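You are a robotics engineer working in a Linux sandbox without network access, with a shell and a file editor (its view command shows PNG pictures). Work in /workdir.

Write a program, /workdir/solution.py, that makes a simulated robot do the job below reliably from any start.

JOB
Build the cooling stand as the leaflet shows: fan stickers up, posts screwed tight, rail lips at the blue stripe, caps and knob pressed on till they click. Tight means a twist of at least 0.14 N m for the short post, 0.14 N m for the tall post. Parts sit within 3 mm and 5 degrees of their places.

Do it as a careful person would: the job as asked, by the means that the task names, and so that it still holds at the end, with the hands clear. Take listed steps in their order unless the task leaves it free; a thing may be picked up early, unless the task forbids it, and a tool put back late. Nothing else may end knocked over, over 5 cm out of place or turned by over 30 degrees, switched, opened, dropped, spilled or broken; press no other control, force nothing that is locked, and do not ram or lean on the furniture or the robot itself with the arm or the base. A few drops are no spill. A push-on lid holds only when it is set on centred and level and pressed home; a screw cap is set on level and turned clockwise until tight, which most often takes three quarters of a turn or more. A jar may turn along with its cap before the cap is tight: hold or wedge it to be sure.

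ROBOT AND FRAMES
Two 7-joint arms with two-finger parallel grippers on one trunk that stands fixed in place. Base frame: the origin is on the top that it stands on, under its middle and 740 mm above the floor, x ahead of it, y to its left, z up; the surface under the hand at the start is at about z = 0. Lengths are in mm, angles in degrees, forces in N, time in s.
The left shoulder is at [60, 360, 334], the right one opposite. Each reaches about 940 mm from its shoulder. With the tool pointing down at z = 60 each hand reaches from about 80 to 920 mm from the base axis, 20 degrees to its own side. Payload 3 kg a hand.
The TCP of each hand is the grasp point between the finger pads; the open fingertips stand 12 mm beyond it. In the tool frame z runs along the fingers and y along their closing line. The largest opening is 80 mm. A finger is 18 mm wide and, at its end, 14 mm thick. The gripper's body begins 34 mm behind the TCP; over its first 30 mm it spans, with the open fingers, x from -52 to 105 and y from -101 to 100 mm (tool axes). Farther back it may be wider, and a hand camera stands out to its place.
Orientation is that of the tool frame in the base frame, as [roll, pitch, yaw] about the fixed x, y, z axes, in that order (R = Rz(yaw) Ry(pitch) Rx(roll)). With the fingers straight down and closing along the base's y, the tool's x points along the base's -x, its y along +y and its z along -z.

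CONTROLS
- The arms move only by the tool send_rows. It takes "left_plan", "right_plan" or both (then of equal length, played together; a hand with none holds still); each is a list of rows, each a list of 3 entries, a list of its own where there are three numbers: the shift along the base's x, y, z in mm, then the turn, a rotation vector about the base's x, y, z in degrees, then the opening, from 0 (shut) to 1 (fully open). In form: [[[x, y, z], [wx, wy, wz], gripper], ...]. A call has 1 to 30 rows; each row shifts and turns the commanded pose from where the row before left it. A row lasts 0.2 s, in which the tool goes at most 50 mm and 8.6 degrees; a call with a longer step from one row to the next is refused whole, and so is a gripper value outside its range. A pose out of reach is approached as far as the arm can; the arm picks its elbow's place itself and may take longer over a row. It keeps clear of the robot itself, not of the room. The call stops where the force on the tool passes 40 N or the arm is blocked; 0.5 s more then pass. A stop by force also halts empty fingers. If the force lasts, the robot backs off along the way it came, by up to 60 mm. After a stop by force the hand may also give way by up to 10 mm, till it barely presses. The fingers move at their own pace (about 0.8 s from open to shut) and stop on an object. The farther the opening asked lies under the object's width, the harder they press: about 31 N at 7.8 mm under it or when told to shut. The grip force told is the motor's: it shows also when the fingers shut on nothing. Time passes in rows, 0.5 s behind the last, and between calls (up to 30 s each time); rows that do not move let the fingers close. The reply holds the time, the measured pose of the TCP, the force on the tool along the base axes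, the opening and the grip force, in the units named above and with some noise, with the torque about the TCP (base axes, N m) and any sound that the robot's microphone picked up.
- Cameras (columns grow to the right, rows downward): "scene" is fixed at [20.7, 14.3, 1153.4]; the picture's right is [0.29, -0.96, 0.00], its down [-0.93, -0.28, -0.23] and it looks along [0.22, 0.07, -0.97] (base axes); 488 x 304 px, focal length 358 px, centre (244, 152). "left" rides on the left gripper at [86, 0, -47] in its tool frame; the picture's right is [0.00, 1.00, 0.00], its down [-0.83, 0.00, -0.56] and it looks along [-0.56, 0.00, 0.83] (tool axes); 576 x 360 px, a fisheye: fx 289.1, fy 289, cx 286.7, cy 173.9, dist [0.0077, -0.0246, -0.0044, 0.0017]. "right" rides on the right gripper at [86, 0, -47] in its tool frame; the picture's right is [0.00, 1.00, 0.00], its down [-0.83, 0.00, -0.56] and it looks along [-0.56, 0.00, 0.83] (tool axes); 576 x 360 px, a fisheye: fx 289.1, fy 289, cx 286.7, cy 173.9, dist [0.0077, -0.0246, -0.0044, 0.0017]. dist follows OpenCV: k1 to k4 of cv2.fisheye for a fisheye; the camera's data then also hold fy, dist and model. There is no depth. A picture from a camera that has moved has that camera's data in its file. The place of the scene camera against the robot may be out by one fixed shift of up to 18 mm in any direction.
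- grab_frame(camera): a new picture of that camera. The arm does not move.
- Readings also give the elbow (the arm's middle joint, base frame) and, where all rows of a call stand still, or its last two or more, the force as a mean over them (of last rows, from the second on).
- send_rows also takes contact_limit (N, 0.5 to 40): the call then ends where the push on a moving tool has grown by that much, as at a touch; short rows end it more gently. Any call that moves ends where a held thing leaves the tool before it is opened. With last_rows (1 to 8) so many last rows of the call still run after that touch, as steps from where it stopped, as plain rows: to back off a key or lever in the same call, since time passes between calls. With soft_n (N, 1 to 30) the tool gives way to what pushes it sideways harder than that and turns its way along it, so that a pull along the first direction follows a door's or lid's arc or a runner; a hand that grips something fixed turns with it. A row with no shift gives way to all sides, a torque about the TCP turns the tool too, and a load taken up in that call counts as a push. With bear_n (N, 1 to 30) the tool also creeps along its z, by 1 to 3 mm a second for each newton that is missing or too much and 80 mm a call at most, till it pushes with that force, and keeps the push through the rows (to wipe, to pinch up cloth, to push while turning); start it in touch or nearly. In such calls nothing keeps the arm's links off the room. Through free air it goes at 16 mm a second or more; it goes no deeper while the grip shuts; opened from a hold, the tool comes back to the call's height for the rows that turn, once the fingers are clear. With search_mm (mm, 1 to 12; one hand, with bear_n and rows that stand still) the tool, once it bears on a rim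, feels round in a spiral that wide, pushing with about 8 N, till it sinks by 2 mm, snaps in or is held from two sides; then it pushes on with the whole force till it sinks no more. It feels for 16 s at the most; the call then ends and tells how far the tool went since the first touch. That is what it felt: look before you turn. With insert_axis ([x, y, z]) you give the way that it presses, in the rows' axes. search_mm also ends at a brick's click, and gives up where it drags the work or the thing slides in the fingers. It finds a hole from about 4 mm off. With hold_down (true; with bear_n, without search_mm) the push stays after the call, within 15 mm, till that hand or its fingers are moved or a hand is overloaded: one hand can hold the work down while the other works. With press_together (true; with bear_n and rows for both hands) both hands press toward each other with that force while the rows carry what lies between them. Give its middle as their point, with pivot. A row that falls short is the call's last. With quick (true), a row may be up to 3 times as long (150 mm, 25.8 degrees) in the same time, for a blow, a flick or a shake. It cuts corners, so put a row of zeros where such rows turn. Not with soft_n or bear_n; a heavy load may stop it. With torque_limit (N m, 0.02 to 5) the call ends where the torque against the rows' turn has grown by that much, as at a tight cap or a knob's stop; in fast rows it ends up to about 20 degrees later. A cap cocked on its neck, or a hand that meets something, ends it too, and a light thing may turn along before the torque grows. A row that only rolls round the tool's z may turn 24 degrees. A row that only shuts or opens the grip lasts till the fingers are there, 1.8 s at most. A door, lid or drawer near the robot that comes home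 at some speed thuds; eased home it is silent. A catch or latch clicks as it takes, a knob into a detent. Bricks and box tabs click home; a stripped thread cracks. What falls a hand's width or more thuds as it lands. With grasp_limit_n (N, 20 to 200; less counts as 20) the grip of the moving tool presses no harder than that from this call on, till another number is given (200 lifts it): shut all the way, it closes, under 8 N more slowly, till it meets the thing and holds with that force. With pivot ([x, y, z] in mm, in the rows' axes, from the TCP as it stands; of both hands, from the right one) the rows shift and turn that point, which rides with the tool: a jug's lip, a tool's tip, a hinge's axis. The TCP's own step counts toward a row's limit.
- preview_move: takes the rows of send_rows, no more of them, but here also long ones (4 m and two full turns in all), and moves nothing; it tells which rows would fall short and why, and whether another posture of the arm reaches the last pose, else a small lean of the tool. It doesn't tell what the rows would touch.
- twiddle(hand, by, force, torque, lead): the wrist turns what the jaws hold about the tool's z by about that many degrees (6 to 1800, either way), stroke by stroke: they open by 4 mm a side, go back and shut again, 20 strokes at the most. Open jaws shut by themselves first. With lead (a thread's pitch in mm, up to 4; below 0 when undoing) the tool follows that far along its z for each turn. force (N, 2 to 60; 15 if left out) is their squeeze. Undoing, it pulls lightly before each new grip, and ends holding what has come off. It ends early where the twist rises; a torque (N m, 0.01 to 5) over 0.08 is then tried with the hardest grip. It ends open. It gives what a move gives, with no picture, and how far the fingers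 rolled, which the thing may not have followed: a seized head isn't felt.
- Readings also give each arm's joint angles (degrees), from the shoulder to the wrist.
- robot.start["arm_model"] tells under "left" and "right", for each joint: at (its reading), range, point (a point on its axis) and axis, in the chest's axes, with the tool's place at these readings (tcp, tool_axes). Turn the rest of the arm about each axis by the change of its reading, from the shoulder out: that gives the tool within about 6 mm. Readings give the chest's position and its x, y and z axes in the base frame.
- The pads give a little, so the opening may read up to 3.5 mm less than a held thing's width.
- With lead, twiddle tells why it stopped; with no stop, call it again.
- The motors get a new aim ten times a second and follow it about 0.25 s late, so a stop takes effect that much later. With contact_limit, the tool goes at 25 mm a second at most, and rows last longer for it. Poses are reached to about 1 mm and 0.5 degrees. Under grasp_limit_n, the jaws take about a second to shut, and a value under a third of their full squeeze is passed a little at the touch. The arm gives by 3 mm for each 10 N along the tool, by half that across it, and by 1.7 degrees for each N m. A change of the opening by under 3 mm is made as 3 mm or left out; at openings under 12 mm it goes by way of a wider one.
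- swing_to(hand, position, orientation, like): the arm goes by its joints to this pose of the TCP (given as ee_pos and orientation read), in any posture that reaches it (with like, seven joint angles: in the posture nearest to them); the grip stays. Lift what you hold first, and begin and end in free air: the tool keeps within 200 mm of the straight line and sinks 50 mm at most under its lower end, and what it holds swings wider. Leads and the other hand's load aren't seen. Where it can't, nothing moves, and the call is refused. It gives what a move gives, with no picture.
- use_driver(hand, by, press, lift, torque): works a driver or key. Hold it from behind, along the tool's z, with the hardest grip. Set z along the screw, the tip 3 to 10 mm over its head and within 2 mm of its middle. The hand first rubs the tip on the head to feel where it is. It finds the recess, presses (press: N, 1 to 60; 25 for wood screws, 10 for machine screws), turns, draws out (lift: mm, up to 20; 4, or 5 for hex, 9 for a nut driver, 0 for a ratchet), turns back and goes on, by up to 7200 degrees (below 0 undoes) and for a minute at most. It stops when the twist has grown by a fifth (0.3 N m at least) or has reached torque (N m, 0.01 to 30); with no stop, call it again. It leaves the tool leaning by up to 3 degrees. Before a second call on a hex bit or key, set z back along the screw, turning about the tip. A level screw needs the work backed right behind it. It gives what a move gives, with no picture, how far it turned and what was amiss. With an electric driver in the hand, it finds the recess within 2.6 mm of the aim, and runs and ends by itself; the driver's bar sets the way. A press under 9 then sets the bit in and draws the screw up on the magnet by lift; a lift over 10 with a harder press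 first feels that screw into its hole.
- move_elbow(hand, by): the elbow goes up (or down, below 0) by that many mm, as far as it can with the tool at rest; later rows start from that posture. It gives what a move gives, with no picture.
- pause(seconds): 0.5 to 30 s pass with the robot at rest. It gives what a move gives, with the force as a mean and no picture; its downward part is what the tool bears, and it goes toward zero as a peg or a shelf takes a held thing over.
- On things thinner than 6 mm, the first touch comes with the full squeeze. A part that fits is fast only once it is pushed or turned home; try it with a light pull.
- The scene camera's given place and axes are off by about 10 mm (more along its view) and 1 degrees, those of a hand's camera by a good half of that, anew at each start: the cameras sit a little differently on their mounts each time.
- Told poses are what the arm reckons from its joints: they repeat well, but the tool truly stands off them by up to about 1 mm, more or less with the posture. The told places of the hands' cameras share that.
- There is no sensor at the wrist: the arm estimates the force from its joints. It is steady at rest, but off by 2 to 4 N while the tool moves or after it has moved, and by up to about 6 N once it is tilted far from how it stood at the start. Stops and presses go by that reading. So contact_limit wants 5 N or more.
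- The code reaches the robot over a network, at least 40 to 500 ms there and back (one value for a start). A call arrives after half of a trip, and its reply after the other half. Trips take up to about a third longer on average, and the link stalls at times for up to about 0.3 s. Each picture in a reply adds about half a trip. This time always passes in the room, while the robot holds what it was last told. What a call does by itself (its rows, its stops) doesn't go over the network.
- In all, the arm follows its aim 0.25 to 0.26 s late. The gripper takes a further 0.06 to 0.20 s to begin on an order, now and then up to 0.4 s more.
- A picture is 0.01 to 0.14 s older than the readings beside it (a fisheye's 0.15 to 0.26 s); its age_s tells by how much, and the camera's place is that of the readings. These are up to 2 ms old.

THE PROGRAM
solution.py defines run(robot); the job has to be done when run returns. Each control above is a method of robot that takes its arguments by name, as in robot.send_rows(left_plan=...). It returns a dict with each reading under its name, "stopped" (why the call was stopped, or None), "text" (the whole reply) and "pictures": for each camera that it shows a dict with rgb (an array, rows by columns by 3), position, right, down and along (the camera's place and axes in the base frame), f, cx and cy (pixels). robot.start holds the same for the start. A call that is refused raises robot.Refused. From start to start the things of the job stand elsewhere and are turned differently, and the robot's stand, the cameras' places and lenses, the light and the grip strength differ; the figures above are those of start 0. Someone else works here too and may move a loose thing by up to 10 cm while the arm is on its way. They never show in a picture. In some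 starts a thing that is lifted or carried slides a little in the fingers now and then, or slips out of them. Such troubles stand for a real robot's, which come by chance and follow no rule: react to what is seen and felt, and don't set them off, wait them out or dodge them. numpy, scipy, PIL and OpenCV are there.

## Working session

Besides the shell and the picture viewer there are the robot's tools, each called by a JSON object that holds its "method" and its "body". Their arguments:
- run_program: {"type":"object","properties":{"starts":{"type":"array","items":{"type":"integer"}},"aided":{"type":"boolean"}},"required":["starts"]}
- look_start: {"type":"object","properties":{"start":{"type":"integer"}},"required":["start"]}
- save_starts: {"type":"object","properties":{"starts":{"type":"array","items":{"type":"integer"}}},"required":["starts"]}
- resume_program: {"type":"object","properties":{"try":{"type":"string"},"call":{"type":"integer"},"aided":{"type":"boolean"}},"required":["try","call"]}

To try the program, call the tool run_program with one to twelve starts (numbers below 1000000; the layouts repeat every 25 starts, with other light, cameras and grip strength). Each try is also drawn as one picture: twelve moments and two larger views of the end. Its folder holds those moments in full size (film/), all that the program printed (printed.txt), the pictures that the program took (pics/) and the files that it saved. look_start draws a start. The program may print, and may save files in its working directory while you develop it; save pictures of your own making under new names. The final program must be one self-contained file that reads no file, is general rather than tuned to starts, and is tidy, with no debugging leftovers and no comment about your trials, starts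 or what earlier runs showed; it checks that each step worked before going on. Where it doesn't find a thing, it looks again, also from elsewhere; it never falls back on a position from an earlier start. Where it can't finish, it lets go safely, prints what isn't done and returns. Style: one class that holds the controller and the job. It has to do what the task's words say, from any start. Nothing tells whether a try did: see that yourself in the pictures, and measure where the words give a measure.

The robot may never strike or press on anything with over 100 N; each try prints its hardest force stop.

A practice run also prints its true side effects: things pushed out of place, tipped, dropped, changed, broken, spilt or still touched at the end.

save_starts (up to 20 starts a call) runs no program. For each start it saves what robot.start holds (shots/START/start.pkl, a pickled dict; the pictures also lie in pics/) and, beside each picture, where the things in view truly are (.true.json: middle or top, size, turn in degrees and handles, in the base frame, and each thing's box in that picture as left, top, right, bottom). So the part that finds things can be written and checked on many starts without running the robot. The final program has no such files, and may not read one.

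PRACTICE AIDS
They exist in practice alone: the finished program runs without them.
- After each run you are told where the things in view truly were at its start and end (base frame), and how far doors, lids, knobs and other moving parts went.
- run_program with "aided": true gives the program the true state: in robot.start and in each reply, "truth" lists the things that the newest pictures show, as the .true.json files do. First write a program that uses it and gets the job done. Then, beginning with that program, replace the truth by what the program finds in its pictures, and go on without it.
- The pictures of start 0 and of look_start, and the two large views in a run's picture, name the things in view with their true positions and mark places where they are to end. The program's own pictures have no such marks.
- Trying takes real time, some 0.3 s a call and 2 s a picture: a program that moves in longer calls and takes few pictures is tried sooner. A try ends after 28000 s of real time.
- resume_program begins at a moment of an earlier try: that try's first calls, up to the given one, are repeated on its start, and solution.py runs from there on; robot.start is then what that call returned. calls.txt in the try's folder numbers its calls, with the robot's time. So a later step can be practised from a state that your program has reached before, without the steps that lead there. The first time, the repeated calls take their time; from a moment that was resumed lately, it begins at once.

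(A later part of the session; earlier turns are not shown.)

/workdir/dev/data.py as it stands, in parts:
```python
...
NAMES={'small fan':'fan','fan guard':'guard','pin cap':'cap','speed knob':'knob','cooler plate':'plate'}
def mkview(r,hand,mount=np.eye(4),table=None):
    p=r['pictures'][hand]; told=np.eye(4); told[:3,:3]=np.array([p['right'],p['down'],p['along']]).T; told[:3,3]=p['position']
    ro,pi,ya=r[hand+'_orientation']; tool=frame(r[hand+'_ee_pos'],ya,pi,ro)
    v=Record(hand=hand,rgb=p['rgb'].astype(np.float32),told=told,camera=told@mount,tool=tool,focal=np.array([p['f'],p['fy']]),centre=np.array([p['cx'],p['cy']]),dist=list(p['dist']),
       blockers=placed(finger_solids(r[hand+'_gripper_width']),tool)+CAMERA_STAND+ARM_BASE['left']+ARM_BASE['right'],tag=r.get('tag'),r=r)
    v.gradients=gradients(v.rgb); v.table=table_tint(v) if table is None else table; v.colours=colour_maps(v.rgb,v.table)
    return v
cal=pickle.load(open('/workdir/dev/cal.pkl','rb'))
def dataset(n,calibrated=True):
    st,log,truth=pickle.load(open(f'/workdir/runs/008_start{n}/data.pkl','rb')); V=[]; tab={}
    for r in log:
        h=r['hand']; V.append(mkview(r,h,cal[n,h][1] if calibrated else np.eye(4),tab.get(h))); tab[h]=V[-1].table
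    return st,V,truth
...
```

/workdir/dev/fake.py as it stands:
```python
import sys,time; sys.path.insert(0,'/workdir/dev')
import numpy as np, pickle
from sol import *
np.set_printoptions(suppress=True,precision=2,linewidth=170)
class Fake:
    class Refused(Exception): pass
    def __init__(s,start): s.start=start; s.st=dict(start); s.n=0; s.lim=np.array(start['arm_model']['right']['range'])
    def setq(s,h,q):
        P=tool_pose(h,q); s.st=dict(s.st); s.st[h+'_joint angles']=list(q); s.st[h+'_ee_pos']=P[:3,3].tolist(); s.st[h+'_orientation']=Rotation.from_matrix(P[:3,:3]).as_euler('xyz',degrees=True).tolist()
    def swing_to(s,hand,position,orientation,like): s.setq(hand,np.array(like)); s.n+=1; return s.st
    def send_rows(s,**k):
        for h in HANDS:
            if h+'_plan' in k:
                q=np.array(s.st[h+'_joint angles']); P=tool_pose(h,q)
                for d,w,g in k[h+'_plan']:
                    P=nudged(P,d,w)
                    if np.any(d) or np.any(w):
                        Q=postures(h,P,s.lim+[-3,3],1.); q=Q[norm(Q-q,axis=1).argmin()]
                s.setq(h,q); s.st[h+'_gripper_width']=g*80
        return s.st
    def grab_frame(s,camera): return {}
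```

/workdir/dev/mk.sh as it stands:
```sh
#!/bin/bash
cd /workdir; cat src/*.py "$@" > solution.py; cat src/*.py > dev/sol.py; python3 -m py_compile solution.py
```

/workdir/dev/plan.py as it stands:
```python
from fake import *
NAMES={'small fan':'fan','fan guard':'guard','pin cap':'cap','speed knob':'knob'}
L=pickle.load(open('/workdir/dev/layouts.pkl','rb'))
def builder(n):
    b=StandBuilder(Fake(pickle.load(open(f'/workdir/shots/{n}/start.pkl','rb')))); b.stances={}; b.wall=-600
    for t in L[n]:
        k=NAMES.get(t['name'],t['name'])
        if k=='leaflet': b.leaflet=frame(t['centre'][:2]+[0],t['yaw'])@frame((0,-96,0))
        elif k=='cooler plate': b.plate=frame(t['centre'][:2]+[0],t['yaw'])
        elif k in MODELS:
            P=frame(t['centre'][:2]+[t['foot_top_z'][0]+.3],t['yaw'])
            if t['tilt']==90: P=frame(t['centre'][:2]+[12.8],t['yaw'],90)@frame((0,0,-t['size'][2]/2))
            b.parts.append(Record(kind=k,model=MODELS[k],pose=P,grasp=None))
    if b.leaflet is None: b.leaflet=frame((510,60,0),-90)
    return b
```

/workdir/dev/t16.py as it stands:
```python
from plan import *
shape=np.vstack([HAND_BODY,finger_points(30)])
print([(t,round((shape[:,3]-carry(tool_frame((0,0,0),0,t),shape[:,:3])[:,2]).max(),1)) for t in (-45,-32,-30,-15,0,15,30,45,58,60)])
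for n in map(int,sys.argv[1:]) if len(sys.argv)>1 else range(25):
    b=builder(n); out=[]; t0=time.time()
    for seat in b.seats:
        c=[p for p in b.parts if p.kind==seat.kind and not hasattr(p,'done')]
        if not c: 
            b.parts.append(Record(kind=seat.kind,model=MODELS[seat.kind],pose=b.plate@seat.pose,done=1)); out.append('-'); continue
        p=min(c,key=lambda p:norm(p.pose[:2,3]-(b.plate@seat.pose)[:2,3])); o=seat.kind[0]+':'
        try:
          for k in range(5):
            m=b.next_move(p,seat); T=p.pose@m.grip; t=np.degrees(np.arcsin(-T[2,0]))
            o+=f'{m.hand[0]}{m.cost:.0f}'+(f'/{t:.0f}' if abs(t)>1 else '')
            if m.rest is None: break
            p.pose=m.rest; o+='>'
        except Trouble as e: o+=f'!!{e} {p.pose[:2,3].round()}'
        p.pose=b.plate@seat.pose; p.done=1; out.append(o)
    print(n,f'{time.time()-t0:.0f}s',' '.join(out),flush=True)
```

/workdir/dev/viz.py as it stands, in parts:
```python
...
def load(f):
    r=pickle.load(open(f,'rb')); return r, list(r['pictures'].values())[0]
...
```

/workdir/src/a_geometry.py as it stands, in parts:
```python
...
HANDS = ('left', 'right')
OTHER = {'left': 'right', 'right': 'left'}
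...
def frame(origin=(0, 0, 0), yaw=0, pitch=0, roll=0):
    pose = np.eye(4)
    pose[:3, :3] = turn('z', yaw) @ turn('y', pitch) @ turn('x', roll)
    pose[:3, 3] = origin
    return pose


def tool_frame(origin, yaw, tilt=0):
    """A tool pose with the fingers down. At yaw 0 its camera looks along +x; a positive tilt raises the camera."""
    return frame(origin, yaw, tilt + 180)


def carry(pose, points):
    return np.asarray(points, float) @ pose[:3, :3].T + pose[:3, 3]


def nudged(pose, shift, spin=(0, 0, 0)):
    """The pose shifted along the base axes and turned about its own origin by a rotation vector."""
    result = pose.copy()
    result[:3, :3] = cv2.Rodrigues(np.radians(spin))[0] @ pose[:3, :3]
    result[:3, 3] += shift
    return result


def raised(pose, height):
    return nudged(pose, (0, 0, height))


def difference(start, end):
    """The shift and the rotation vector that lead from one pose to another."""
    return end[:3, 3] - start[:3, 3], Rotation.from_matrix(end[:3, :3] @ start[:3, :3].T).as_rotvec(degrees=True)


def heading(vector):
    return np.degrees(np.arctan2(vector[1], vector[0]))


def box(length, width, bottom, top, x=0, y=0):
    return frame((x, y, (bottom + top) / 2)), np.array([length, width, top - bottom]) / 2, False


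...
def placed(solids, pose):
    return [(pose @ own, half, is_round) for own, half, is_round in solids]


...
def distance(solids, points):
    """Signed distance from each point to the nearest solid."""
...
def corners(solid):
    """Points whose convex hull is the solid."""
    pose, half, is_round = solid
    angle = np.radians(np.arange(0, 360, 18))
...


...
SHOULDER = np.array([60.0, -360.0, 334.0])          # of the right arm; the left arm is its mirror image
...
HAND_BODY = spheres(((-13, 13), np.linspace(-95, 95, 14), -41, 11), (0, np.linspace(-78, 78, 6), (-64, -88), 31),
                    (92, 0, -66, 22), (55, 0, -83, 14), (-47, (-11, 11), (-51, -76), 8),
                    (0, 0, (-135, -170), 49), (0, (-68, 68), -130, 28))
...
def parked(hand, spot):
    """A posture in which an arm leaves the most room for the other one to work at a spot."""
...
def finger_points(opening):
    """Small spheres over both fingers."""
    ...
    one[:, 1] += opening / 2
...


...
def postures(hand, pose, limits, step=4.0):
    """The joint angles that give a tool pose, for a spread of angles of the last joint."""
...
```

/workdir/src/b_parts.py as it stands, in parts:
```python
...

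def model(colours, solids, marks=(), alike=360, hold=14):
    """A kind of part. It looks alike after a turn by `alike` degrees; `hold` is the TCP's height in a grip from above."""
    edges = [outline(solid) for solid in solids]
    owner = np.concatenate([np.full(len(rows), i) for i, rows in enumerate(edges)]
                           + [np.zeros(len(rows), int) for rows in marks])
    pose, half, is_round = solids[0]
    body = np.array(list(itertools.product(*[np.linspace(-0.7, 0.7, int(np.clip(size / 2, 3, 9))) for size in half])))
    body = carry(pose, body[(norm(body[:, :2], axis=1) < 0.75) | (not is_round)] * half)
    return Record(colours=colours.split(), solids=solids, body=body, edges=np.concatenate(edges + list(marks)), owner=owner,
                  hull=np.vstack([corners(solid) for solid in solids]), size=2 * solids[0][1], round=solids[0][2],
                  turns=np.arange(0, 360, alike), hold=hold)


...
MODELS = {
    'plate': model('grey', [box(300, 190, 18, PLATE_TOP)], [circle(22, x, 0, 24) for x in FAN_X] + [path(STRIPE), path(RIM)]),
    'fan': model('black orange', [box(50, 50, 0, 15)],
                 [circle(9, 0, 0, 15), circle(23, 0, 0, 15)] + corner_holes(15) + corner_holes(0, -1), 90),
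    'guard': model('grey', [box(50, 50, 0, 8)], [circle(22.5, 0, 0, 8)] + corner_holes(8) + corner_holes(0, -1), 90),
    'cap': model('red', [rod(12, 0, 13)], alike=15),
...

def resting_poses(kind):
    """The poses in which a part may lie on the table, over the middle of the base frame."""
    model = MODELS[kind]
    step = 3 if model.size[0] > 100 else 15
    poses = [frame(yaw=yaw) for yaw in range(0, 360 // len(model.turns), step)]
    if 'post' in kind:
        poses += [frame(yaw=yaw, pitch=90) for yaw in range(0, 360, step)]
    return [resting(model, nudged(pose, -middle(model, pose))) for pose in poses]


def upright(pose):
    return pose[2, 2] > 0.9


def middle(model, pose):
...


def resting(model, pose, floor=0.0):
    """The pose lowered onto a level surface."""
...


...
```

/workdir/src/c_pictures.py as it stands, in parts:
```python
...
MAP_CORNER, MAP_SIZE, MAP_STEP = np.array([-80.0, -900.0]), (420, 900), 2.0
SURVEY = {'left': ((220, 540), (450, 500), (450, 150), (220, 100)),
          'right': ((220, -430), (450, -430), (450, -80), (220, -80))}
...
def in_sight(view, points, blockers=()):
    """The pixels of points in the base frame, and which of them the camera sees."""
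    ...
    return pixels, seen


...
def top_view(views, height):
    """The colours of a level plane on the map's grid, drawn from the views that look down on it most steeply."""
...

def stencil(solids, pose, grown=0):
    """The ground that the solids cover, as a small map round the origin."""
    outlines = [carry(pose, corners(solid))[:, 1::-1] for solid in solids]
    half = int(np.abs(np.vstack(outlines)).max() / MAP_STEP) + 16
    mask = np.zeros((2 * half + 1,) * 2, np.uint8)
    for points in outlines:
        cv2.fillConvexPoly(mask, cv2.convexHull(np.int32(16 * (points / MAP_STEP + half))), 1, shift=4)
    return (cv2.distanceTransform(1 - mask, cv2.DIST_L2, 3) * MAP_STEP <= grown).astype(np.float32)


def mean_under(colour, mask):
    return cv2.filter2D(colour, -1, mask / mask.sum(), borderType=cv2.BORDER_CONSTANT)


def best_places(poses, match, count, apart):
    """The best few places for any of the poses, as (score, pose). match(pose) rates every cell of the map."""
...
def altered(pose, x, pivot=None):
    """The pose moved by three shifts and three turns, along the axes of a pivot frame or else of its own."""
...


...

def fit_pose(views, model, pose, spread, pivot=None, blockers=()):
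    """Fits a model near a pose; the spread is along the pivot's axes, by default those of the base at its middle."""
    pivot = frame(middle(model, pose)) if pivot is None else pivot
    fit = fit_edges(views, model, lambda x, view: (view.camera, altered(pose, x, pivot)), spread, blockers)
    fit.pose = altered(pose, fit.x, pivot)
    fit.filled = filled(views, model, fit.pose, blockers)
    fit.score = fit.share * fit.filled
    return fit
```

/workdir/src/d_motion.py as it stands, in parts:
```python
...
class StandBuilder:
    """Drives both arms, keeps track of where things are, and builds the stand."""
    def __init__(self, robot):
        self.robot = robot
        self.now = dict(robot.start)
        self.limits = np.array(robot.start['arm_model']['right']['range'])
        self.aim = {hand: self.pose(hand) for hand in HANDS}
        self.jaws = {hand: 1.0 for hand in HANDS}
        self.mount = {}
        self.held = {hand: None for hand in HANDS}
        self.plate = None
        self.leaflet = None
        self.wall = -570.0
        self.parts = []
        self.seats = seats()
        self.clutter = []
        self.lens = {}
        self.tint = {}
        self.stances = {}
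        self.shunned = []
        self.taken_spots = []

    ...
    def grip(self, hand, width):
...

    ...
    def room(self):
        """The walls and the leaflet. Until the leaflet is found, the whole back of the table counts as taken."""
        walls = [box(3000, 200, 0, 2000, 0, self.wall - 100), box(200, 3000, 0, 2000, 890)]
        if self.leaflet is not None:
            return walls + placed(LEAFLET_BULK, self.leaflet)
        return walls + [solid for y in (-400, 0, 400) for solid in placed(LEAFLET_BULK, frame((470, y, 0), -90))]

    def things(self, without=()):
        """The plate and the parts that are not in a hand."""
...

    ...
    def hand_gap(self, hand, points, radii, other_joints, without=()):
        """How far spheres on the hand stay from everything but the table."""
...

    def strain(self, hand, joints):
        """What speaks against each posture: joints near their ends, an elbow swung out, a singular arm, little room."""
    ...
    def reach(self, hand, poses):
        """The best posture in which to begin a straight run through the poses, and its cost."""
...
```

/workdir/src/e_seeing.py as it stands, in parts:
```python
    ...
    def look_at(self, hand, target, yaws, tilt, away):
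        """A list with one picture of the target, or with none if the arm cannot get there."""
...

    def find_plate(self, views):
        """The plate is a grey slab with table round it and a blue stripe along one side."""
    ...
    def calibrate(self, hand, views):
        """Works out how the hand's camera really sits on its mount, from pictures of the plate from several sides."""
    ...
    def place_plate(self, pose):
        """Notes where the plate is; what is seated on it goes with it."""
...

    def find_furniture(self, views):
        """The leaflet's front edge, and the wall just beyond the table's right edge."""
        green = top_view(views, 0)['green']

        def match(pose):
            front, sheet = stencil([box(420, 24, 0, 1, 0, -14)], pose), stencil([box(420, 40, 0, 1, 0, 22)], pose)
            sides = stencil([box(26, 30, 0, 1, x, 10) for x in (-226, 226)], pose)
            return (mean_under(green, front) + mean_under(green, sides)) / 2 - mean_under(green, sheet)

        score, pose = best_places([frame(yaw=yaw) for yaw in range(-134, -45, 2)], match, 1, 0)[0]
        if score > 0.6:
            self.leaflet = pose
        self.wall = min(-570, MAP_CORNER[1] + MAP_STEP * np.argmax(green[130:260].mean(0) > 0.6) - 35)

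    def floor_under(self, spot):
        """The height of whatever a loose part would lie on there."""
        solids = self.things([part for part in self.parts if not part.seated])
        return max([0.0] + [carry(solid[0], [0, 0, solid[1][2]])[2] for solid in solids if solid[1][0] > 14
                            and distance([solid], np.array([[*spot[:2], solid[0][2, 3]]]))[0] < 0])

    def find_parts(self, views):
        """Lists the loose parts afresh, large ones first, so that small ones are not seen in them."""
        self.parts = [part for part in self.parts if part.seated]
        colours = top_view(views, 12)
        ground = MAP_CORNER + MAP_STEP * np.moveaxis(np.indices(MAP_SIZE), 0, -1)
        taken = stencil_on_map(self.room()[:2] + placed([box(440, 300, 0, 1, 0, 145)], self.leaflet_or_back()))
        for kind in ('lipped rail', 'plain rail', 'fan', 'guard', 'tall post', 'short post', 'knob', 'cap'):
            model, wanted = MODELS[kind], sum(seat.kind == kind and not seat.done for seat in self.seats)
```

```bash
cd /workdir; python3 - <<'E'
p='/workdir/src/e_seeing.py'; s=open(p).read()
s=s[:s.index("    def floor_under")]
s=s.replace('''        self.wall = min(-570, MAP_CORNER[1] + MAP_STEP * np.argmax(green[130:260].mean(0) > 0.6) - 35)
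''','''        table = MAP_CORNER[1] + MAP_STEP * np.flatnonzero(green[130:260].mean(0) > 0.6)
        self.edges = min(table[0], -540), max(table[-1], 540)
''')
s+='''    def floor_under(self, spot):
        """The height of whatever a loose part would lie on there."""
        solids = self.things([part for part in self.parts if not part.seated])
        return max([0.0] + [pose[2, 3] + half[2] for pose, half, is_round in solids if half[0] > 14
                            and distance([(pose, half, is_round)], np.array([[*spot[:2], pose[2, 3]]]))[0] < 0])

    def guesses(self, kind, colours, count):
        """Poses in which a part of this kind would explain a patch of colour that no known part explains."""
        model = MODELS[kind]
        known = [solid for part in self.parts if set(part.model.colours) & set(model.colours)
                 for solid in placed(part.model.solids, part.pose)]
        known += placed([box(440, 400, 0, 1, 0, 200)], self.leaflet) if self.leaflet is not None else []
        known += placed(MODELS['plate'].solids, self.plate) if 'grey' in model.colours else []
        table = box(820, self.edges[1] - self.edges[0], 0, 1, 340, np.mean(self.edges))
        colour = sum(colours[name] for name in model.colours) * cover([table]) * (1 - cover(known, 3))

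        def match(pose):
            rim = stencil(model.solids, pose, 8) - stencil(model.solids, pose, 2)
            return mean_under(colour, stencil(model.solids, pose)) - mean_under(colour + colours['black'] / 4, rim)

        for poses in resting_poses(kind):
            for score, pose in best_places(poses, match, count, model.size.min() + 4):
                centre = middle(model, pose)
                for floor in {self.floor_under(centre), 12 * (kind == 'guard')} if score > 0.2 else ():
                    yield resting(model, pose, floor)
                    if len(model.solids) > 1 and not (model.round and upright(pose)):
                        yield resting(model, altered(pose, (0, 0, 0, 0, 0, 180), frame(centre)), floor)

    def find_parts(self, views):
        """Lists the loose parts afresh, large ones first, so that small ones are not seen in them."""
        self.parts = [part for part in self.parts if part.seated]
        colours = top_view(views, 12)
        for kind in ('lipped rail', 'plain rail', 'fan', 'guard', 'tall post', 'short post', 'knob', 'cap'):
            model, wanted = MODELS[kind], sum(seat.kind == kind and not seat.done for seat in self.seats)
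            fits = []
            for pose in self.guesses(kind, colours, wanted + 2) if wanted else ():
                near = sorted(views, key=lambda view: norm((view.camera - pose)[:3, 3]))[:4]
                fits.append(fit_pose(near, model, pose, planar(model, pose, 3), blockers=self.things()))
            for fit in sorted(fits, key=lambda fit: -fit.score):
                others = [solid for part in self.parts for solid in placed(part.model.solids, part.pose)]
                if wanted and fit.score > 0.25 and distance(others, carry(fit.pose, model.body)).min() > 0:
                    self.parts.append(Record(kind=kind, model=model, pose=fit.pose, grasp=None, seated=False, score=fit.score))
                    wanted -= 1
            self.dbg[kind] = [(round(f.share, 2), round(f.filled, 2), middle(model, f.pose).round().tolist()) for f in sorted(fits, key=lambda fit: -fit.score)]
        raised_guards = [part.pose[:3, 3] for part in self.parts if part.kind == 'guard' and 6 < part.pose[2, 3] < 18]
        if len(raised_guards) > 1 and not self.clutter:
            one, other = max(itertools.combinations(raised_guards, 2), key=lambda pair: norm(pair[0] - pair[1]))
            self.clutter = placed([box(norm(one - other) + 110, 34, -12, 0)], frame((one + other) / 2, heading(one - other)))

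    def survey(self, shift=(0, 0)):
        """Looks over the whole table with both hands and finds the plate, the furniture and the loose parts."""
        views = []
        for hand in HANDS:
            self.grip(hand, 80)
            own = [view for spot in SURVEY[hand] for view in self.look_at(hand, (*np.add(spot, shift), 0), [0], 34, 420)]
            views += own if hand in self.mount else self.calibrate(hand, own)
        self.place_plate(self.find_plate(views))
        self.find_furniture(views)
        self.find_parts(views)
'''
open(p,'w').write(s)
p='/workdir/src/c_pictures.py'; s=open(p).read()
i=s.index("def stencil"); j=s.index("def mean_under")
s=s[:i]+'''def cover(solids, grown=0, corner=MAP_CORNER, size=MAP_SIZE):
    """A map of the ground that the solids cover."""
    mask = np.ones(size, np.uint8)
    for solid in solids:
        cells = (corners(solid)[:, :2] - corner) / MAP_STEP
        cv2.fillConvexPoly(mask, cv2.convexHull(np.int32(16 * cells[:, ::-1])), 0, shift=4)
    return (cv2.distanceTransform(mask, cv2.DIST_L2, 3) * MAP_STEP <= grown).astype(np.float32)


def stencil(solids, pose, grown=0):
    """The same as a small map round the origin."""
    half = int(max(np.abs(corners(solid)[:, :2]).max() for solid in placed(solids, pose)) / MAP_STEP) + 14
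    return cover(placed(solids, pose), grown, -half * MAP_STEP, (2 * half + 1,) * 2)


'''+s[j:]
s=s.replace("def fit_pose(",'''def planar(model, pose, doubt):
    """The spread for a part that has only been shifted and turned on what it lies on."""
    spin = 0 if model.round and abs(pose[2, 2]) > 0.9 else np.degrees(doubt / max(model.size.max() / 2, 15))
    return doubt, doubt, 0, 0, 0, spin


def fit_pose(''')
open(p,'w').write(s)
p='/workdir/src/b_parts.py'; s=open(p).read()
i=s.index("def resting_poses"); j=s.index("def upright")
s=s[:i]+'''def resting_poses(kind):
    """For each way in which a part may lie, its poses at all headings, with its middle over the origin."""
    model = MODELS[kind]
    step = 2 if model.size[0] > 100 else 15
    groups = [[frame(yaw=yaw) for yaw in range(0, min(360 // len(model.turns), 180), step)]]
    if 'post' in kind:
        groups.append([frame(yaw=yaw, pitch=90) for yaw in range(0, 360, step)])
    return [[nudged(pose, -middle(model, pose)) for pose in poses] for poses in groups]


'''+s[j:]
i=s.index("    pose, half, is_round = solids[0]\n    body"); j=s.index("    return Record(colours")
s=s[:i]+s[j:]
s=s.replace("body=body,","body=np.vstack([inside(solid) for solid in solids]),")
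s=s.replace("def model(",'''def inside(solid):
    """Points spread through a solid."""
    pose, half, is_round = solid
    spots = np.array(list(itertools.product(*[np.linspace(-0.6, 0.6, int(np.clip(size / 3, 3, 7))) for size in half])))
    return carry(pose, spots * half)


def model(''')
open(p,'w').write(s)
p='/workdir/src/d_motion.py'; s=open(p).read()
s=s.replace("self.wall = -570.0","self.edges = -540, 540\n        self.dbg = {}").replace("self.wall - 100","self.edges[0] - 135")
open(p,'w').write(s)
E
cd dev; ./mk.sh; cat > t21.py <<'E'
from data import *
from fake import Fake
for n in map(int,sys.argv[1:]):
    st,V,T=dataset(n,False); b=StandBuilder(Fake(st)); t0=time.time(); views=[]
    for h in HANDS:
        C=[v for v in V if v.hand==h and v.tag=='cal']; b.look_at=lambda *a: [C.pop(0)] if C else []
        views+=b.calibrate(h,[v for v in V if v.hand==h and v.tag=='survey']); print(n,h,'mount err',*difference(cal[n,h][1],b.mount[h]),f'{time.time()-t0:.0f}s')
    b.place_plate(b.find_plate(views)); b.find_furniture(views); b.find_parts(views)
    print('  plate',*difference(cal[n,'left'][0],b.plate),'leaflet',b.leaflet[:2,3],round(heading(b.leaflet[:,0])),b.edges,len(b.parts),f'{time.time()-t0:.0f}s')
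    o=[]
    for t in T:
        k=NAMES.get(t['name'],t['name'])
        if k in MODELS and k!='plate':
            cs=[(carry(p.pose,(p.model.hull.max(0)+p.model.hull.min(0))/2)-t['centre'],p) for p in b.parts if p.kind==k]
            if not cs: o.append(k+' MISSING'); continue
            d,p=min(cs,key=lambda o:norm(o[0])); a=0
            if t['tilt']==90: a=(heading(p.pose[:,2])-t['yaw']+180)%360-180
            elif not p.model.round: w=360/len(p.model.turns); a=(heading(p.pose[:,0])-t['yaw']+w/2)%w-w/2
            o.append(f'{k[0]} {norm(d):.1f}/{a:.0f}/{p.score:.2f}'+(' BAD' if norm(d)>3 or abs(a)>4 or upright(p.pose)!=(t['tilt']==0) else ''))
    print('  ',', '.join(o))
    for k,d in b.dbg.items(): w=sum(s.kind==k for s in b.seats); print('    ',k,d[w-1:w+2]) if len(sys.argv)<4 else 0
E
python3 t21.py 1 14
```

```text
1 left mount err [0.22 0.14 0.28] [ 0.03 -0.05 -0.  ] 6s
1 right mount err [-0.19  0.1   0.31] [ 0.02  0.05 -0.01] 12s
  plate [ 0.08 -0.08  0.  ] [ 0.    0.   -0.02] leaflet [486. -36.] -90 (np.float64(-678.0), np.float64(776.0)) 17 33s
   f 0.7/0/0.77, g 0.9/0/0.85, f 168.6/17/0.77 BAD, g 0.5/-1/0.78, g 0.6/0/0.98, l 13.1/0/0.67 BAD, p 0.6/0/1.00, c 0.8/0/0.80, c 0.7/0/0.79, s 0.8/0/0.93, s 0.4/0/0.88, t 0.6/-1/0.92, t 0.8/0/0.95, k 1.5/0/0.97, f 0.9/-0/0.78, c 1.1/0/0.98, c 0.6/0/0.81, c 0.3/0/0.77, c 60.2/0/0.81 BAD
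     lipped rail [(np.float64(0.67), 1.0, [532.0, 358.0, 7.0]), (np.float64(0.65), 0.64, [532.0, 358.0, 7.0]), (np.float64(1.0), 0.0, [527.0, 345.0, 7.0])]
     plain rail [(np.float64(1.0), 1.0, [440.0, -275.0, 7.0]), (np.float64(0.68), 1.0, [439.0, -258.0, 7.0]), (np.float64(0.67), 0.99, [440.0, -291.0, 7.0])]
     fan [(np.float64(0.21), 0.7, [229.0, -407.0, 8.0]), (0.0, 0.0, [278.0, 382.0, 8.0]), (0.0, 0.0, [360.0, -330.0, 8.0])]
     guard [(np.float64(0.88), 0.97, [360.0, 269.0, 16.0]), (np.float64(0.87), 0.97, [360.0, 269.0, 16.0]), (np.float64(0.78), 1.0, [358.0, 368.0, 16.0])]
     tall post [(np.float64(0.95), 0.97, [362.0, -331.0, 13.0]), (np.float64(0.88), 0.87, [221.0, -411.0, 13.0]), (np.float64(0.5), 1.0, [205.0, -409.0, 33.0])]
     short post [(np.float64(0.88), 1.0, [291.0, -150.0, 21.0]), (np.float64(0.83), 0.9, [354.0, -196.0, 13.0]), (np.float64(0.5), 0.76, [355.0, -218.0, 13.0])]
     knob [(np.float64(0.98), 1.0, [364.0, -112.0, 8.0]), (0.0, 0.0, [278.0, 382.0, 8.0])]
     cap [(0.0, 0.0, [146.0, -266.0, 7.0])]
14 left mount err [0.12 0.02 0.31] [ 0.01 -0.03  0.  ] 6s
14 right mount err [-0.25 -0.02  0.36] [-0.    0.06 -0.01] 11s
  plate [-0.01 -0.01  0.  ] [0. 0. 0.] leaflet [544. 184.] -90 (np.float64(-580.0), np.float64(880.0)) 14 32s
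   f 0.2/0/0.80, g 0.9/0/0.85, f 0.9/-0/0.87, g 0.5/-0/0.86, f 0.3/0/0.68, g 0.8/-0/0.94, l 0.5/-0/0.94, plain rail MISSING, c 1.0/0/0.75, c 0.2/0/0.82, c 1.3/0/0.70, short post MISSING, short post MISSING, t 57.8/-49/0.57 BAD, t 1.8/0/0.77, c 83.2/0/0.82 BAD, c 101.7/0/0.75 BAD, c 0.5/0/0.82, k 1.3/0/1.00
     lipped rail [(np.float64(0.98), 0.96, [460.0, 490.0, 7.0]), (np.float64(0.84), 0.84, [460.0, 490.0, 7.0]), (np.float64(0.69), 0.95, [464.0, 500.0, 7.0])]
     plain rail [(0.0, 0.0, [490.0, -200.0, 7.0]), (0.0, 0.0, [494.0, -218.0, 7.0]), (0.0, 0.0, [486.0, -180.0, 7.0])]
     fan [(np.float64(0.76), 0.9, [145.0, 605.0, 8.0]), (np.float64(0.31), 0.74, [375.0, -297.0, 8.0]), (np.float64(0.35), 0.65, [505.0, -312.0, 8.0])]
     guard [(np.float64(0.9), 0.95, [360.0, 460.0, 16.0]), (np.float64(0.88), 0.96, [360.0, 369.0, 16.0]), (np.float64(0.87), 0.96, [360.0, 369.0, 16.0])]
     tall post [(np.float64(0.73), 0.82, [373.0, -307.0, 13.0]), (np.float64(0.57), 0.99, [511.0, -310.0, 13.0]), (np.float64(0.66), 0.82, [458.0, -283.0, 13.0])]
     short post [(np.float64(0.32), 0.17, [398.0, 256.0, 37.0]), (np.float64(0.33), 0.16, [398.0, 255.0, 37.0]), (np.float64(0.17), 0.21, [393.0, 102.0, 37.0])]
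     knob [(np.float64(1.0), 1.0, [450.0, -10.0, 8.0])]
     cap [(0.0, 0.0, [152.0, -140.0, 7.0])]
```

```bash
cd /workdir; python3 - <<'E'
p='/workdir/src/e_seeing.py'; s=open(p).read()
s=s.replace('''                near = sorted(views, key=lambda view: norm((view.camera - pose)[:3, 3]))[:4]
''','''                near = sorted((view for view in views if in_sight(view, carry(pose, model.body))[1].mean() > 0.3),
                              key=lambda view: norm((view.camera - pose)[:3, 3]))[:4]
''')
s=s.replace("round(f.share, 2), round(f.filled, 2)","round(float(f.share), 2), round(f.filled, 2)")
open(p,'w').write(s)
E
cd dev; ./mk.sh; (python3 t21.py 1 4 11 13 > /tmp/a.txt &  python3 t21.py 14 16 22 23 >/tmp/b.txt; wait); cat /tmp/a.txt /tmp/b.txt
```

```text
1 left mount err [0.22 0.14 0.28] [ 0.03 -0.05 -0.  ] 7s
1 right mount err [-0.19  0.1   0.31] [ 0.02  0.05 -0.01] 13s
  plate [ 0.08 -0.08  0.  ] [ 0.    0.   -0.02] leaflet [486. -36.] -90 (np.float64(-678.0), np.float64(776.0)) 19 41s
   f 0.6/0/0.77, g 0.5/0/0.82, f 0.2/0/0.67, g 0.6/-0/0.83, g 0.7/0/0.82, l 0.7/0/0.90, p 0.5/0/0.92, c 0.8/0/0.79, c 0.7/0/0.74, s 0.7/1/0.96, s 0.3/0/0.87, t 0.3/-1/0.84, t 0.8/0/0.84, k 1.2/0/0.92, f 0.8/0/0.72, c 0.8/0/0.78, c 0.7/0/0.78, c 0.3/0/0.78, c 0.4/0/0.74
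4 left mount err [0.17 0.23 0.37] [ 0.03 -0.04  0.03] 6s
4 right mount err [-0.29  0.27  0.47] [ 0.04  0.07 -0.01] 12s
  plate [ 0.42 -0.06  0.  ] [ 0.    0.   -0.07] leaflet [536. 194.] -88 (np.float64(-580.0), np.float64(878.0)) 19 39s
   f 0.4/0/0.78, g 0.7/-0/0.78, f 0.3/0/0.64, g 0.8/-0/0.76, f 0.3/0/0.68, g 0.7/0/0.83, l 0.9/0/0.94, p 0.7/-0/0.89, c 0.7/0/0.88, c 0.4/0/0.72, c 0.4/0/0.81, c 0.3/0/0.75, s 0.5/-2/0.89, s 0.4/-0/0.94, t 0.7/0/0.84, c 0.6/0/0.84, c 0.6/0/0.82
11 left mount err [ 0.54 -0.19  0.16] [-0.04 -0.09  0.  ] 6s
11 right mount err [-0.13  0.24  0.36] [ 0.04  0.03 -0.03] 12s
  plate [0.3  0.05 0.  ] [0.  0.  0.1] leaflet [ 488. -190.] -92 (np.float64(-878.0), np.float64(578.0)) 19 40s
   f 0.4/-0/0.63, g 0.6/-0/0.82, f 0.8/-0/0.67, g 0.4/0/0.81, f 0.9/0/0.69, g 0.4/0/0.84, l 1.1/0/0.86, p 0.7/0/0.83, c 0.4/0/0.55, c 0.8/0/0.60, c 0.6/0/0.54, c 0.9/0/0.57, c 0.9/0/0.54, c 1.7/0/0.42, s 0.4/0/0.75, s 1.2/0/0.85
13 left mount err [0.28 0.13 0.39] [ 0.02 -0.06  0.03] 6s
13 right mount err [-0.27  0.18  0.55] [ 0.03  0.07 -0.04] 12s
  plate [0.09 0.16 0.  ] [ 0.  0. -0.] leaflet [518. 128.] -90 (np.float64(-678.0), np.float64(776.0)) 19 40s
   f 0.6/0/0.80, g 0.8/-0/0.89, f 0.6/0/0.71, g 0.4/0/0.68, f 0.8/-1/0.69, g 0.9/0/0.78, l 0.9/-0/0.85, p 0.6/0/0.96, c 1.0/0/0.66, c 0.6/0/0.70, s 0.9/0/0.84, s 1.1/1/0.87, t 0.9/1/0.84, t 0.4/-0/0.74, k 0.7/0/0.77, c 0.3/0/0.65, c 0.4/0/0.72, c 0.6/0/0.66, c 0.5/0/0.62
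14 left mount err [0.12 0.02 0.31] [ 0.01 -0.03  0.  ] 7s
14 right mount err [-0.25 -0.02  0.36] [-0.    0.06 -0.01] 13s
  plate [-0.01 -0.01  0.  ] [0. 0. 0.] leaflet [544. 184.] -90 (np.float64(-580.0), np.float64(880.0)) 19 41s
   f 0.3/0/0.79, g 0.6/-0/0.84, f 0.5/-0/0.72, g 0.4/-0/0.82, f 0.5/-0/0.68, g 0.7/-0/0.84, l 0.5/-0/0.91, p 0.8/-0/0.88, c 0.7/0/0.68, c 0.5/0/0.69, c 1.4/0/0.68, s 1.2/-0/0.91, s 0.8/1/0.87, t 0.6/90/0.69 BAD, t 1.5/0/0.82, c 0.5/0/0.68, c 0.8/0/0.63, c 0.8/0/0.70, k 0.7/0/0.87
16 left mount err [0.15 0.22 0.4 ] [ 0.05 -0.05  0.  ] 6s
16 right mount err [-0.13  0.29  0.4 ] [ 0.06  0.03 -0.  ] 12s
  plate [-0.02  0.22  0.  ] [ 0.    0.   -0.01] leaflet [ 520. -158.] -84 (np.float64(-776.0), np.float64(678.0)) 19 39s
   f 0.5/-1/0.60, g 0.6/-0/0.85, f 0.7/0/0.72, g 0.4/-1/0.88, f 0.8/-0/0.72, g 0.5/0/0.92, l 0.4/0/0.94, p 1.4/0/0.84, c 1.7/0/0.71, c 0.8/0/0.81, c 1.4/0/0.77, c 1.1/0/0.70, c 1.1/0/0.68, c 1.3/0/0.64, s 0.9/0/0.90, s 1.9/1/0.86, t 1.6/0/0.68
22 left mount err [0.19 0.02 0.29] [ 0.01 -0.04 -0.01] 6s
22 right mount err [-0.28  0.09  0.38] [0.02 0.05 0.  ] 12s
  plate [0.07 0.02 0.  ] [ 0.    0.   -0.02] leaflet [500.  76.] -92 (np.float64(-630.0), np.float64(828.0)) 19 39s
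   f 0.7/-0/0.84, g 0.3/0/0.82, f 0.2/1/0.82, g 0.3/0/0.78, f 0.2/0/0.69, g 1.0/-0/0.76, l 0.6/0/0.96, p 0.4/0/0.86, c 0.3/0/0.84, c 0.6/0/0.89, c 0.7/0/0.78, c 0.5/0/0.73, s 0.8/-0/0.95, s 0.6/-0/0.93, t 0.2/0/0.89, c 0.9/0/0.69, c 0.2/0/0.74, t 1.0/0/0.91
23 left mount err [0.31 0.24 0.42] [ 0.05 -0.07  0.02] 6s
23 right mount err [-0.35  0.08  0.4 ] [ 0.02  0.08 -0.02] 12s
  plate [ 0.14 -0.26  0.  ] [ 0.   0.  -0.1] leaflet [482. 210.] -92 (np.float64(-580.0), np.float64(878.0)) 19 39s
   f 0.2/0/0.77, g 0.7/0/0.83, f 0.7/-0/0.81, g 0.6/-0/0.83, f 1.0/1/0.65, g 1.0/-0/0.80, l 0.5/-0/0.93, p 0.7/-0/0.92, c 0.4/0/0.76, c 0.3/0/0.75, c 0.6/0/0.84, c 0.2/0/0.79, s 0.2/0/0.86, s 0.8/-1/0.95, t 0.5/0/0.87, c 0.8/0/0.71, c 0.5/0/0.71, t 0.5/0/0.82
```

```bash
cd /workdir/dev; sed -i 's/frame((510,60,0),-90)/frame((650,60,0),-90)/; s/b.wall=-600/b.edges=(-580,580) if min(t["centre"][1] for t in L[n])>-540 else (-780,580)/; s/grasp=None))/grasp=None,seated=False))/' plan.py; (python3 t16.py $(seq 0 12) >/tmp/a.txt & python3 t16.py $(seq 13 24) > /tmp/b.txt; wait); cat /tmp/a.txt /tmp/b.txt | grep -o '^[0-9]* \|!![^]]*]' | tr '\n' ' '; cat exp_probe.py | head -30
```

```text
import re
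def run(robot):
    s=X(robot); s.setup(22); s.wall=-600; s.parts=[]; out=[]
    for k in HANDS: P=s.pose(k); s.glide(k, nudged(P,(0,0,max(0,340-P[2,3]))))
    for h,tg,azs in (('right',(60,360),(-20,-50,-80)),('left',(60,360),(-70,-30,20,70))):
      for az in azs:
        u=np.array([np.cos(np.radians(az)),np.sin(np.radians(az)),0])
        for yaw in (0,90,180):
          for tilt in ((0,25) if h=='right' else (15,45)):
            t=tilt*(1 if yaw==0 else -1)
            if yaw==90 and tilt>20: continue
            T0=tool_frame(np.r_[tg,130]+260*u,az+yaw,t)
            try:
                if not s.visit(h,[T0]): continue
            except Trouble as e: print(e); continue
            for z in (16,60):
                T=tool_frame(np.r_[tg,z]+260*u,az+yaw,t); d,w=difference(s.aim[h],T)
                r=s.robot.preview_move(**{h+'_plan':[[d.tolist(),w.tolist(),.5]]+[[(-6*u).tolist(),[0,0,0],.5]]*29})
                m=re.search(r'\(row (\d+): ([^;]*); short by ([\d.]+)',r['text'])
                if m: out.append((h,az,yaw,t,z,260-6*(int(m[1])-1),m[2],float(m[3]),s.joints(h)))
    print(r.keys()); pickle.dump(out,open('probe.pkl','wb'))
```

```bash
cd /workdir/dev; ls ../runs/*/probe.pkl; python3 - <<'E'
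import pickle,glob,numpy as np
for f in glob.glob('../runs/*/probe.pkl')[-1:]:
    for o in pickle.load(open(f,'rb')):
        if o[4]==16: print(o[:8],o[8].round().astype(int).tolist())
E
cat > t22.py <<'E'
from plan import *
b=builder(11); b.parts=[]; b.plate=None; print(b.limits.tolist())
part=Record(model=MODELS['cap'])
for xy in ((150,-301),(172,-363),(174,-398),(145,-267),(87,-493)):
  u=np.array(xy)-SHOULDER[:2]; az=heading(u); print(xy,norm(u).round())
  for h in HANDS:
    for t in (15,30,45,-30):
      line=''
      for d in range(-90,91,15):
        T=tool_frame((*(np.array(xy)),17),az+d+(180 if t<0 else 0),t)
        shape=np.vstack([HAND_BODY,finger_points(22)]); pts=np.array([carry(raised(T,z),shape[:,:3]) for z in (0,15,35,60)])
        gap=b.hand_gap(h,pts,shape[:,3],parked(OTHER[h],T[:3,3])).min(); Q=postures(h,T,b.limits)
        s=b.strain(h,Q).min() if len(Q) else -1; c=b.reach(h,[raised(T,60),T])[0]
        line+=f' {gap:4.0f}/{s:3.0f}/{c:3.0f}' if gap>-3 else '      .      '
      if line.strip(' .'): print(h[0],t,line)
E
python3 t22.py
```

```text
../runs/013_start22/probe.pkl
('right', -20, 0, 0, 16, 206, "the arm would meet the robot's body", 7.0) [48, 39, 24, 96, -20, 49, 101]
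('right', -20, 0, 25, 16, 164, "the arm would meet the robot's body", 9.0) [54, 39, 12, 94, 22, 53, 69]
('right', -20, 90, 0, 16, 200, "the arm would meet the robot's body", 7.0) [42, 41, 32, 96, -27, 51, 14]
('right', -20, 180, 0, 16, 152, "the arm would meet the robot's body", 4.0) [41, 42, 33, 96, -28, 51, -74]
('right', -20, 180, -25, 16, 134, 'the arm would meet the other arm', 4.0) [52, 39, 14, 94, 20, 52, -110]
('right', -50, 0, 0, 16, 206, "the arm would meet the robot's body", 8.0) [124, 29, -52, 126, 36, 41, 98]
('right', -50, 0, 25, 16, 170, "the arm would meet the robot's body", 5.0) [71, 17, -1, 132, 52, 28, 75]
('right', -50, 90, 0, 16, 206, "the arm would meet the robot's body", 3.0) [72, 18, 1, 128, 0, 34, 32]
('right', -50, 180, 0, 16, 152, 'the arm would meet the other arm', 7.0) [68, 18, 4, 128, -2, 34, -57]
('right', -50, 180, -25, 16, 128, "the arm would meet the robot's body", 6.0) [68, 17, 3, 132, 51, 27, -105]
('right', -80, 0, 0, 16, 206, "the arm would meet the robot's body", 7.0) [8, 29, 72, 141, -46, 39, -163]
('right', -80, 0, 25, 16, 164, "the arm would meet the robot's body", 9.0) [-4, 41, 73, 146, -96, 22, -132]
('right', -80, 90, 0, 16, 200, "the arm would meet the robot's body", 7.0) [17, 20, 64, 142, -33, 33, 98]
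('right', -80, 180, 0, 16, 152, 'the arm would meet the other arm', 4.0) [9, 27, 71, 141, -44, 38, 15]
('right', -80, 180, -25, 16, 128, "the arm would meet the robot's body", 4.0) [-5, 42, 73, 146, -96, 23, 48]
('left', -70, 0, 15, 16, 188, "the arm would meet the robot's body", 4.0) [50, -19, 24, 171, 12, 42, -8]
('left', -70, 0, 45, 16, 128, "the arm would meet the robot's body", 9.0) [63, 3, 6, 150, 0, 72, 0]
('left', -70, 90, -15, 16, 200, "the arm would meet the robot's body", 5.0) [103, 7, -14, 151, 154, -30, -48]
('left', -70, 180, -15, 16, 200, 'joint 4, 7 at its end (1 is at the shoulder)', 6.0) [87, -18, -21, 171, -10, 42, -173]
('left', -70, 180, -45, 16, 104, "the arm would meet the robot's body", 5.0) [76, 3, -5, 151, 0, 72, -180]
('left', -30, 0, 15, 16, 188, "the arm would meet the robot's body", 5.0) [12, -19, 22, 171, 11, 42, -8]
('left', -30, 0, 45, 16, 134, "the arm would meet the robot's body", 4.0) [24, 3, 6, 151, 0, 72, 0]
('left', -30, 90, -15, 16, 200, "the arm would meet the robot's body", 5.0) [64, 7, -16, 150, 155, -30, -48]
('left', -30, 180, -15, 16, 200, 'joint 4, 7 at its end (1 is at the shoulder)', 6.0) [48, -19, -21, 171, -10, 42, -173]
('left', -30, 180, -45, 16, 104, "the arm would meet the robot's body", 6.0) [37, 3, -7, 150, 0, 72, -180]
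('left', 20, 0, 15, 16, 182, "the arm would meet the robot's body", 5.0) [-87, -63, 83, 165, 64, 76, -46]
('left', 20, 0, 45, 16, 128, "the arm would meet the robot's body", 4.0) [-28, 3, 8, 150, 0, 71, 0]
('left', 20, 180, -15, 16, 200, 'joint 4, 7 at its end (1 is at the shoulder)', 5.0) [0, -19, -24, 171, -12, 42, -172]
('left', 20, 180, -45, 16, 98, "the arm would meet the robot's body", 6.0) [-12, 3, -8, 150, 0, 72, -180]
('left', 70, 0, 15, 16, 176, "the arm would meet the robot's body", 4.0) [-136, -63, 83, 165, 65, 76, -46]
('left', 70, 0, 45, 16, 116, "the arm would meet the robot's body", 9.0) [-74, 3, 4, 150, 0, 72, 0]
('left', 70, 90, -15, 16, 188, "the arm would meet the robot's body", 4.0) [-34, 7, -18, 150, 156, -30, -50]
('left', 70, 180, -15, 16, 200, 'joint 4, 7 at its end (1 is at the shoulder)', 5.0) [-50, -19, -24, 171, -12, 42, -172]
('left', 70, 180, -45, 16, 92, "the arm would meet the robot's body", 5.0) [-60, 3, -10, 150, 1, 72, -180]
[[-164.0, 164.0], [-99.0, 99.0], [-164.0, 164.0], [6.0, 174.0], [-164.0, 164.0], [-33.0, 179.0], [-209.0, 119.0]]
(150, -301) 108.0
(172, -363) 112.0
(174, -398) 120.0
(145, -267) 126.0
l -30       .            .            .            .            .         -2/  0/  1    0/  0/  1   -2/  0/  1      .            .            .            .            .      
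r -30       .            .            .            .            .         -2/  5/inf    0/  5/inf   -2/  5/inf      .            .            .            .            .      
(87, -493) 136.0
l 45       .            .            .         -2/ -1/inf      .            .            .            .            .         -2/ -1/inf      .            .            .      
l -30       .            .            .            .          6/ -1/inf    7/ -1/inf   10/ -1/inf    7/ -1/inf    6/ -1/inf      .            .            .            .      
r 45       .            .            .         -2/  3/  5      .            .            .            .            .         -2/  3/  5      .            .            .      
r -30       .            .            .            .          6/  5/inf    7/  5/inf   10/  6/inf    7/  5/inf    6/  5/inf      .            .            .            .      
```

```bash
cd /workdir; grep -h -A1 "preview_move" runs/013_start22/calls.log | head -4 | cut -c1-250; grep -rh "out of reach\|short by" runs/*/calls.log runs/*/printed.txt | sed 's/.*q\[[^]]*\]//' | cut -c1-420 | awk 'NR%7==1' | head -5; grep -o "q\[[^]]*\]" runs/017_start1/calls.log | awk 'NR%9==1'; grep -h -i "preview" runs/00[4-7]*/printed.txt | head -3 | cut -c1-400
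```

```text
5 preview_move {'right_plan': (30, [-163.5, 59.5, -114.0], [0.0, -0.0, 0.0], 0.5)}
6 preview_move {'right_plan': (30, [-163.5, 59.5, -70.0], [0.0, -0.0, 0.0], 0.5)}
7 swing_to {'hand': 'right', 'position': [304.3, 271.1, 130.0], 'orientation': [180.0, -25.0, 160.0], 'like': [53.8, 38.9, 11.8, 94.4, 22.1, 52.5, 68.8]}
--
 right hand out of reach, approached as far as the arm can: row 1 (row 1: the arm would meet the robot's body; short by 17.0 mm and 0.0 degrees) | right joints allow a turn about the tool's z of: [10.0, 0.0]
150 0 right hand would fall short: row 12, 13, 14, 15, 16, 17 (row 12: the arm would meet the robot's body; short by 12.0 mm and 0.0 degrees; no clear posture reaches the last pose from here; it does with the tool turned by [15.0, 0.0, 0.0] degrees about the base axes)
q[39, 14, -1, 151, 1, 15, -29]
q[12, 15, 22, 150, -20, 16, -133]
q[12, 15, 22, 150, -20, 16, -134]
q[37, 14, 1, 151, -1, 15, -28]
q[38, 14, 1, 151, 0, 15, -28]
q[13, 15, 21, 150, -19, 16, -134]
q[39, 14, 0, 151, 0, 15, -28]
q[14, 15, 21, 150, -19, 16, -126]
q[10, 16, 24, 150, -22, 17, -138]
```

```bash
cd /workdir/dev; cat > t23.py <<'E'
from data import *
import sol
def bev(kind,b):
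    m=MODELS[kind]; so=[(p,h-[b*.4,b*.4,b],r) for p,h,r in m.solids]
    return model(' '.join(m.colours),so,(),15)
for run,n in (('015_start22',22),('016_start1',1)):
    log=pickle.load(open(f'/workdir/runs/{run}/log.pkl','rb')); st,V,T=dataset(n); tab={v.hand:v.table for v in V}
    for r in log:
        if r['tag'].startswith('held'):
            k=r['tag'][5:]; h=r['hand']; v=mkview(r,h,cal[n,h][1],tab[h]); P=v.tool@r['grasp']; o=f'{k} {h[0]} '
            for b in (0,.25,.5):
                f=fit_pose([v],bev(k,b),P,(2.5,.7,2.5,.5,3,.5),pivot=v.tool@frame(carry(r['grasp'],middle(MODELS[k],np.eye(4)))))
                o+=f'| {(f.pose-P)[2,3]:5.2f} x{f.x[0]:5.2f} p{f.x[4]:5.1f} s{f.share:.2f} f{f.filled:.2f} '
            print(o)
E
python3 t23.py
```

```text
cap r | -1.37 x-1.45 p  0.4 s1.00 f0.96 | -0.11 x 0.45 p -0.2 s1.00 f0.96 |  1.16 x 2.36 p -0.8 s1.00 f0.96 
cap l | -1.49 x-2.24 p  0.5 s1.00 f0.98 | -0.11 x-0.25 p -0.0 s1.00 f0.98 |  1.29 x 1.77 p -0.6 s1.00 f0.98 
cap l | -1.47 x-1.83 p  0.4 s0.97 f0.94 | -0.15 x 0.06 p -0.2 s0.97 f0.94 |  1.12 x 1.88 p -0.7 s0.94 f0.93 
cap l | -1.49 x-1.92 p  0.5 s0.97 f0.88 | -0.28 x-0.21 p -0.1 s1.00 f0.89 |  1.02 x 1.63 p -0.5 s1.00 f0.89 
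cap l | -1.34 x-1.83 p  0.7 s0.97 f0.65 | -0.37 x-0.46 p  0.2 s1.00 f0.64 |  0.93 x 1.39 p -0.4 s1.00 f0.64 
cap l | -0.77 x-1.40 p  2.5 s0.91 f0.96 | -0.68 x-0.50 p  0.7 s0.91 f0.95 | -0.54 x 0.59 p -1.1 s0.91 f0.95 
knob r | -1.25 x-1.26 p  0.3 s0.95 f0.86 | -0.47 x 0.04 p -0.6 s0.95 f0.86 |  0.31 x 1.32 p -1.5 s0.95 f0.86 
short post r | -0.94 x-0.86 p  0.2 s0.79 f1.00 | -0.12 x-0.13 p -0.1 s0.78 f1.00 |  0.83 x 0.66 p -0.1 s0.83 f1.00 
short post l | -0.96 x-1.19 p  0.1 s0.81 f0.99 | -0.23 x-0.15 p -0.5 s0.80 f0.99 |  0.59 x 1.13 p -1.8 s0.77 f1.00 
short post r | -0.81 x-1.20 p -1.3 s0.83 f0.99 | -0.25 x-0.52 p -0.9 s0.82 f0.99 |  0.52 x 0.77 p -2.5 s0.81 f0.99 
```

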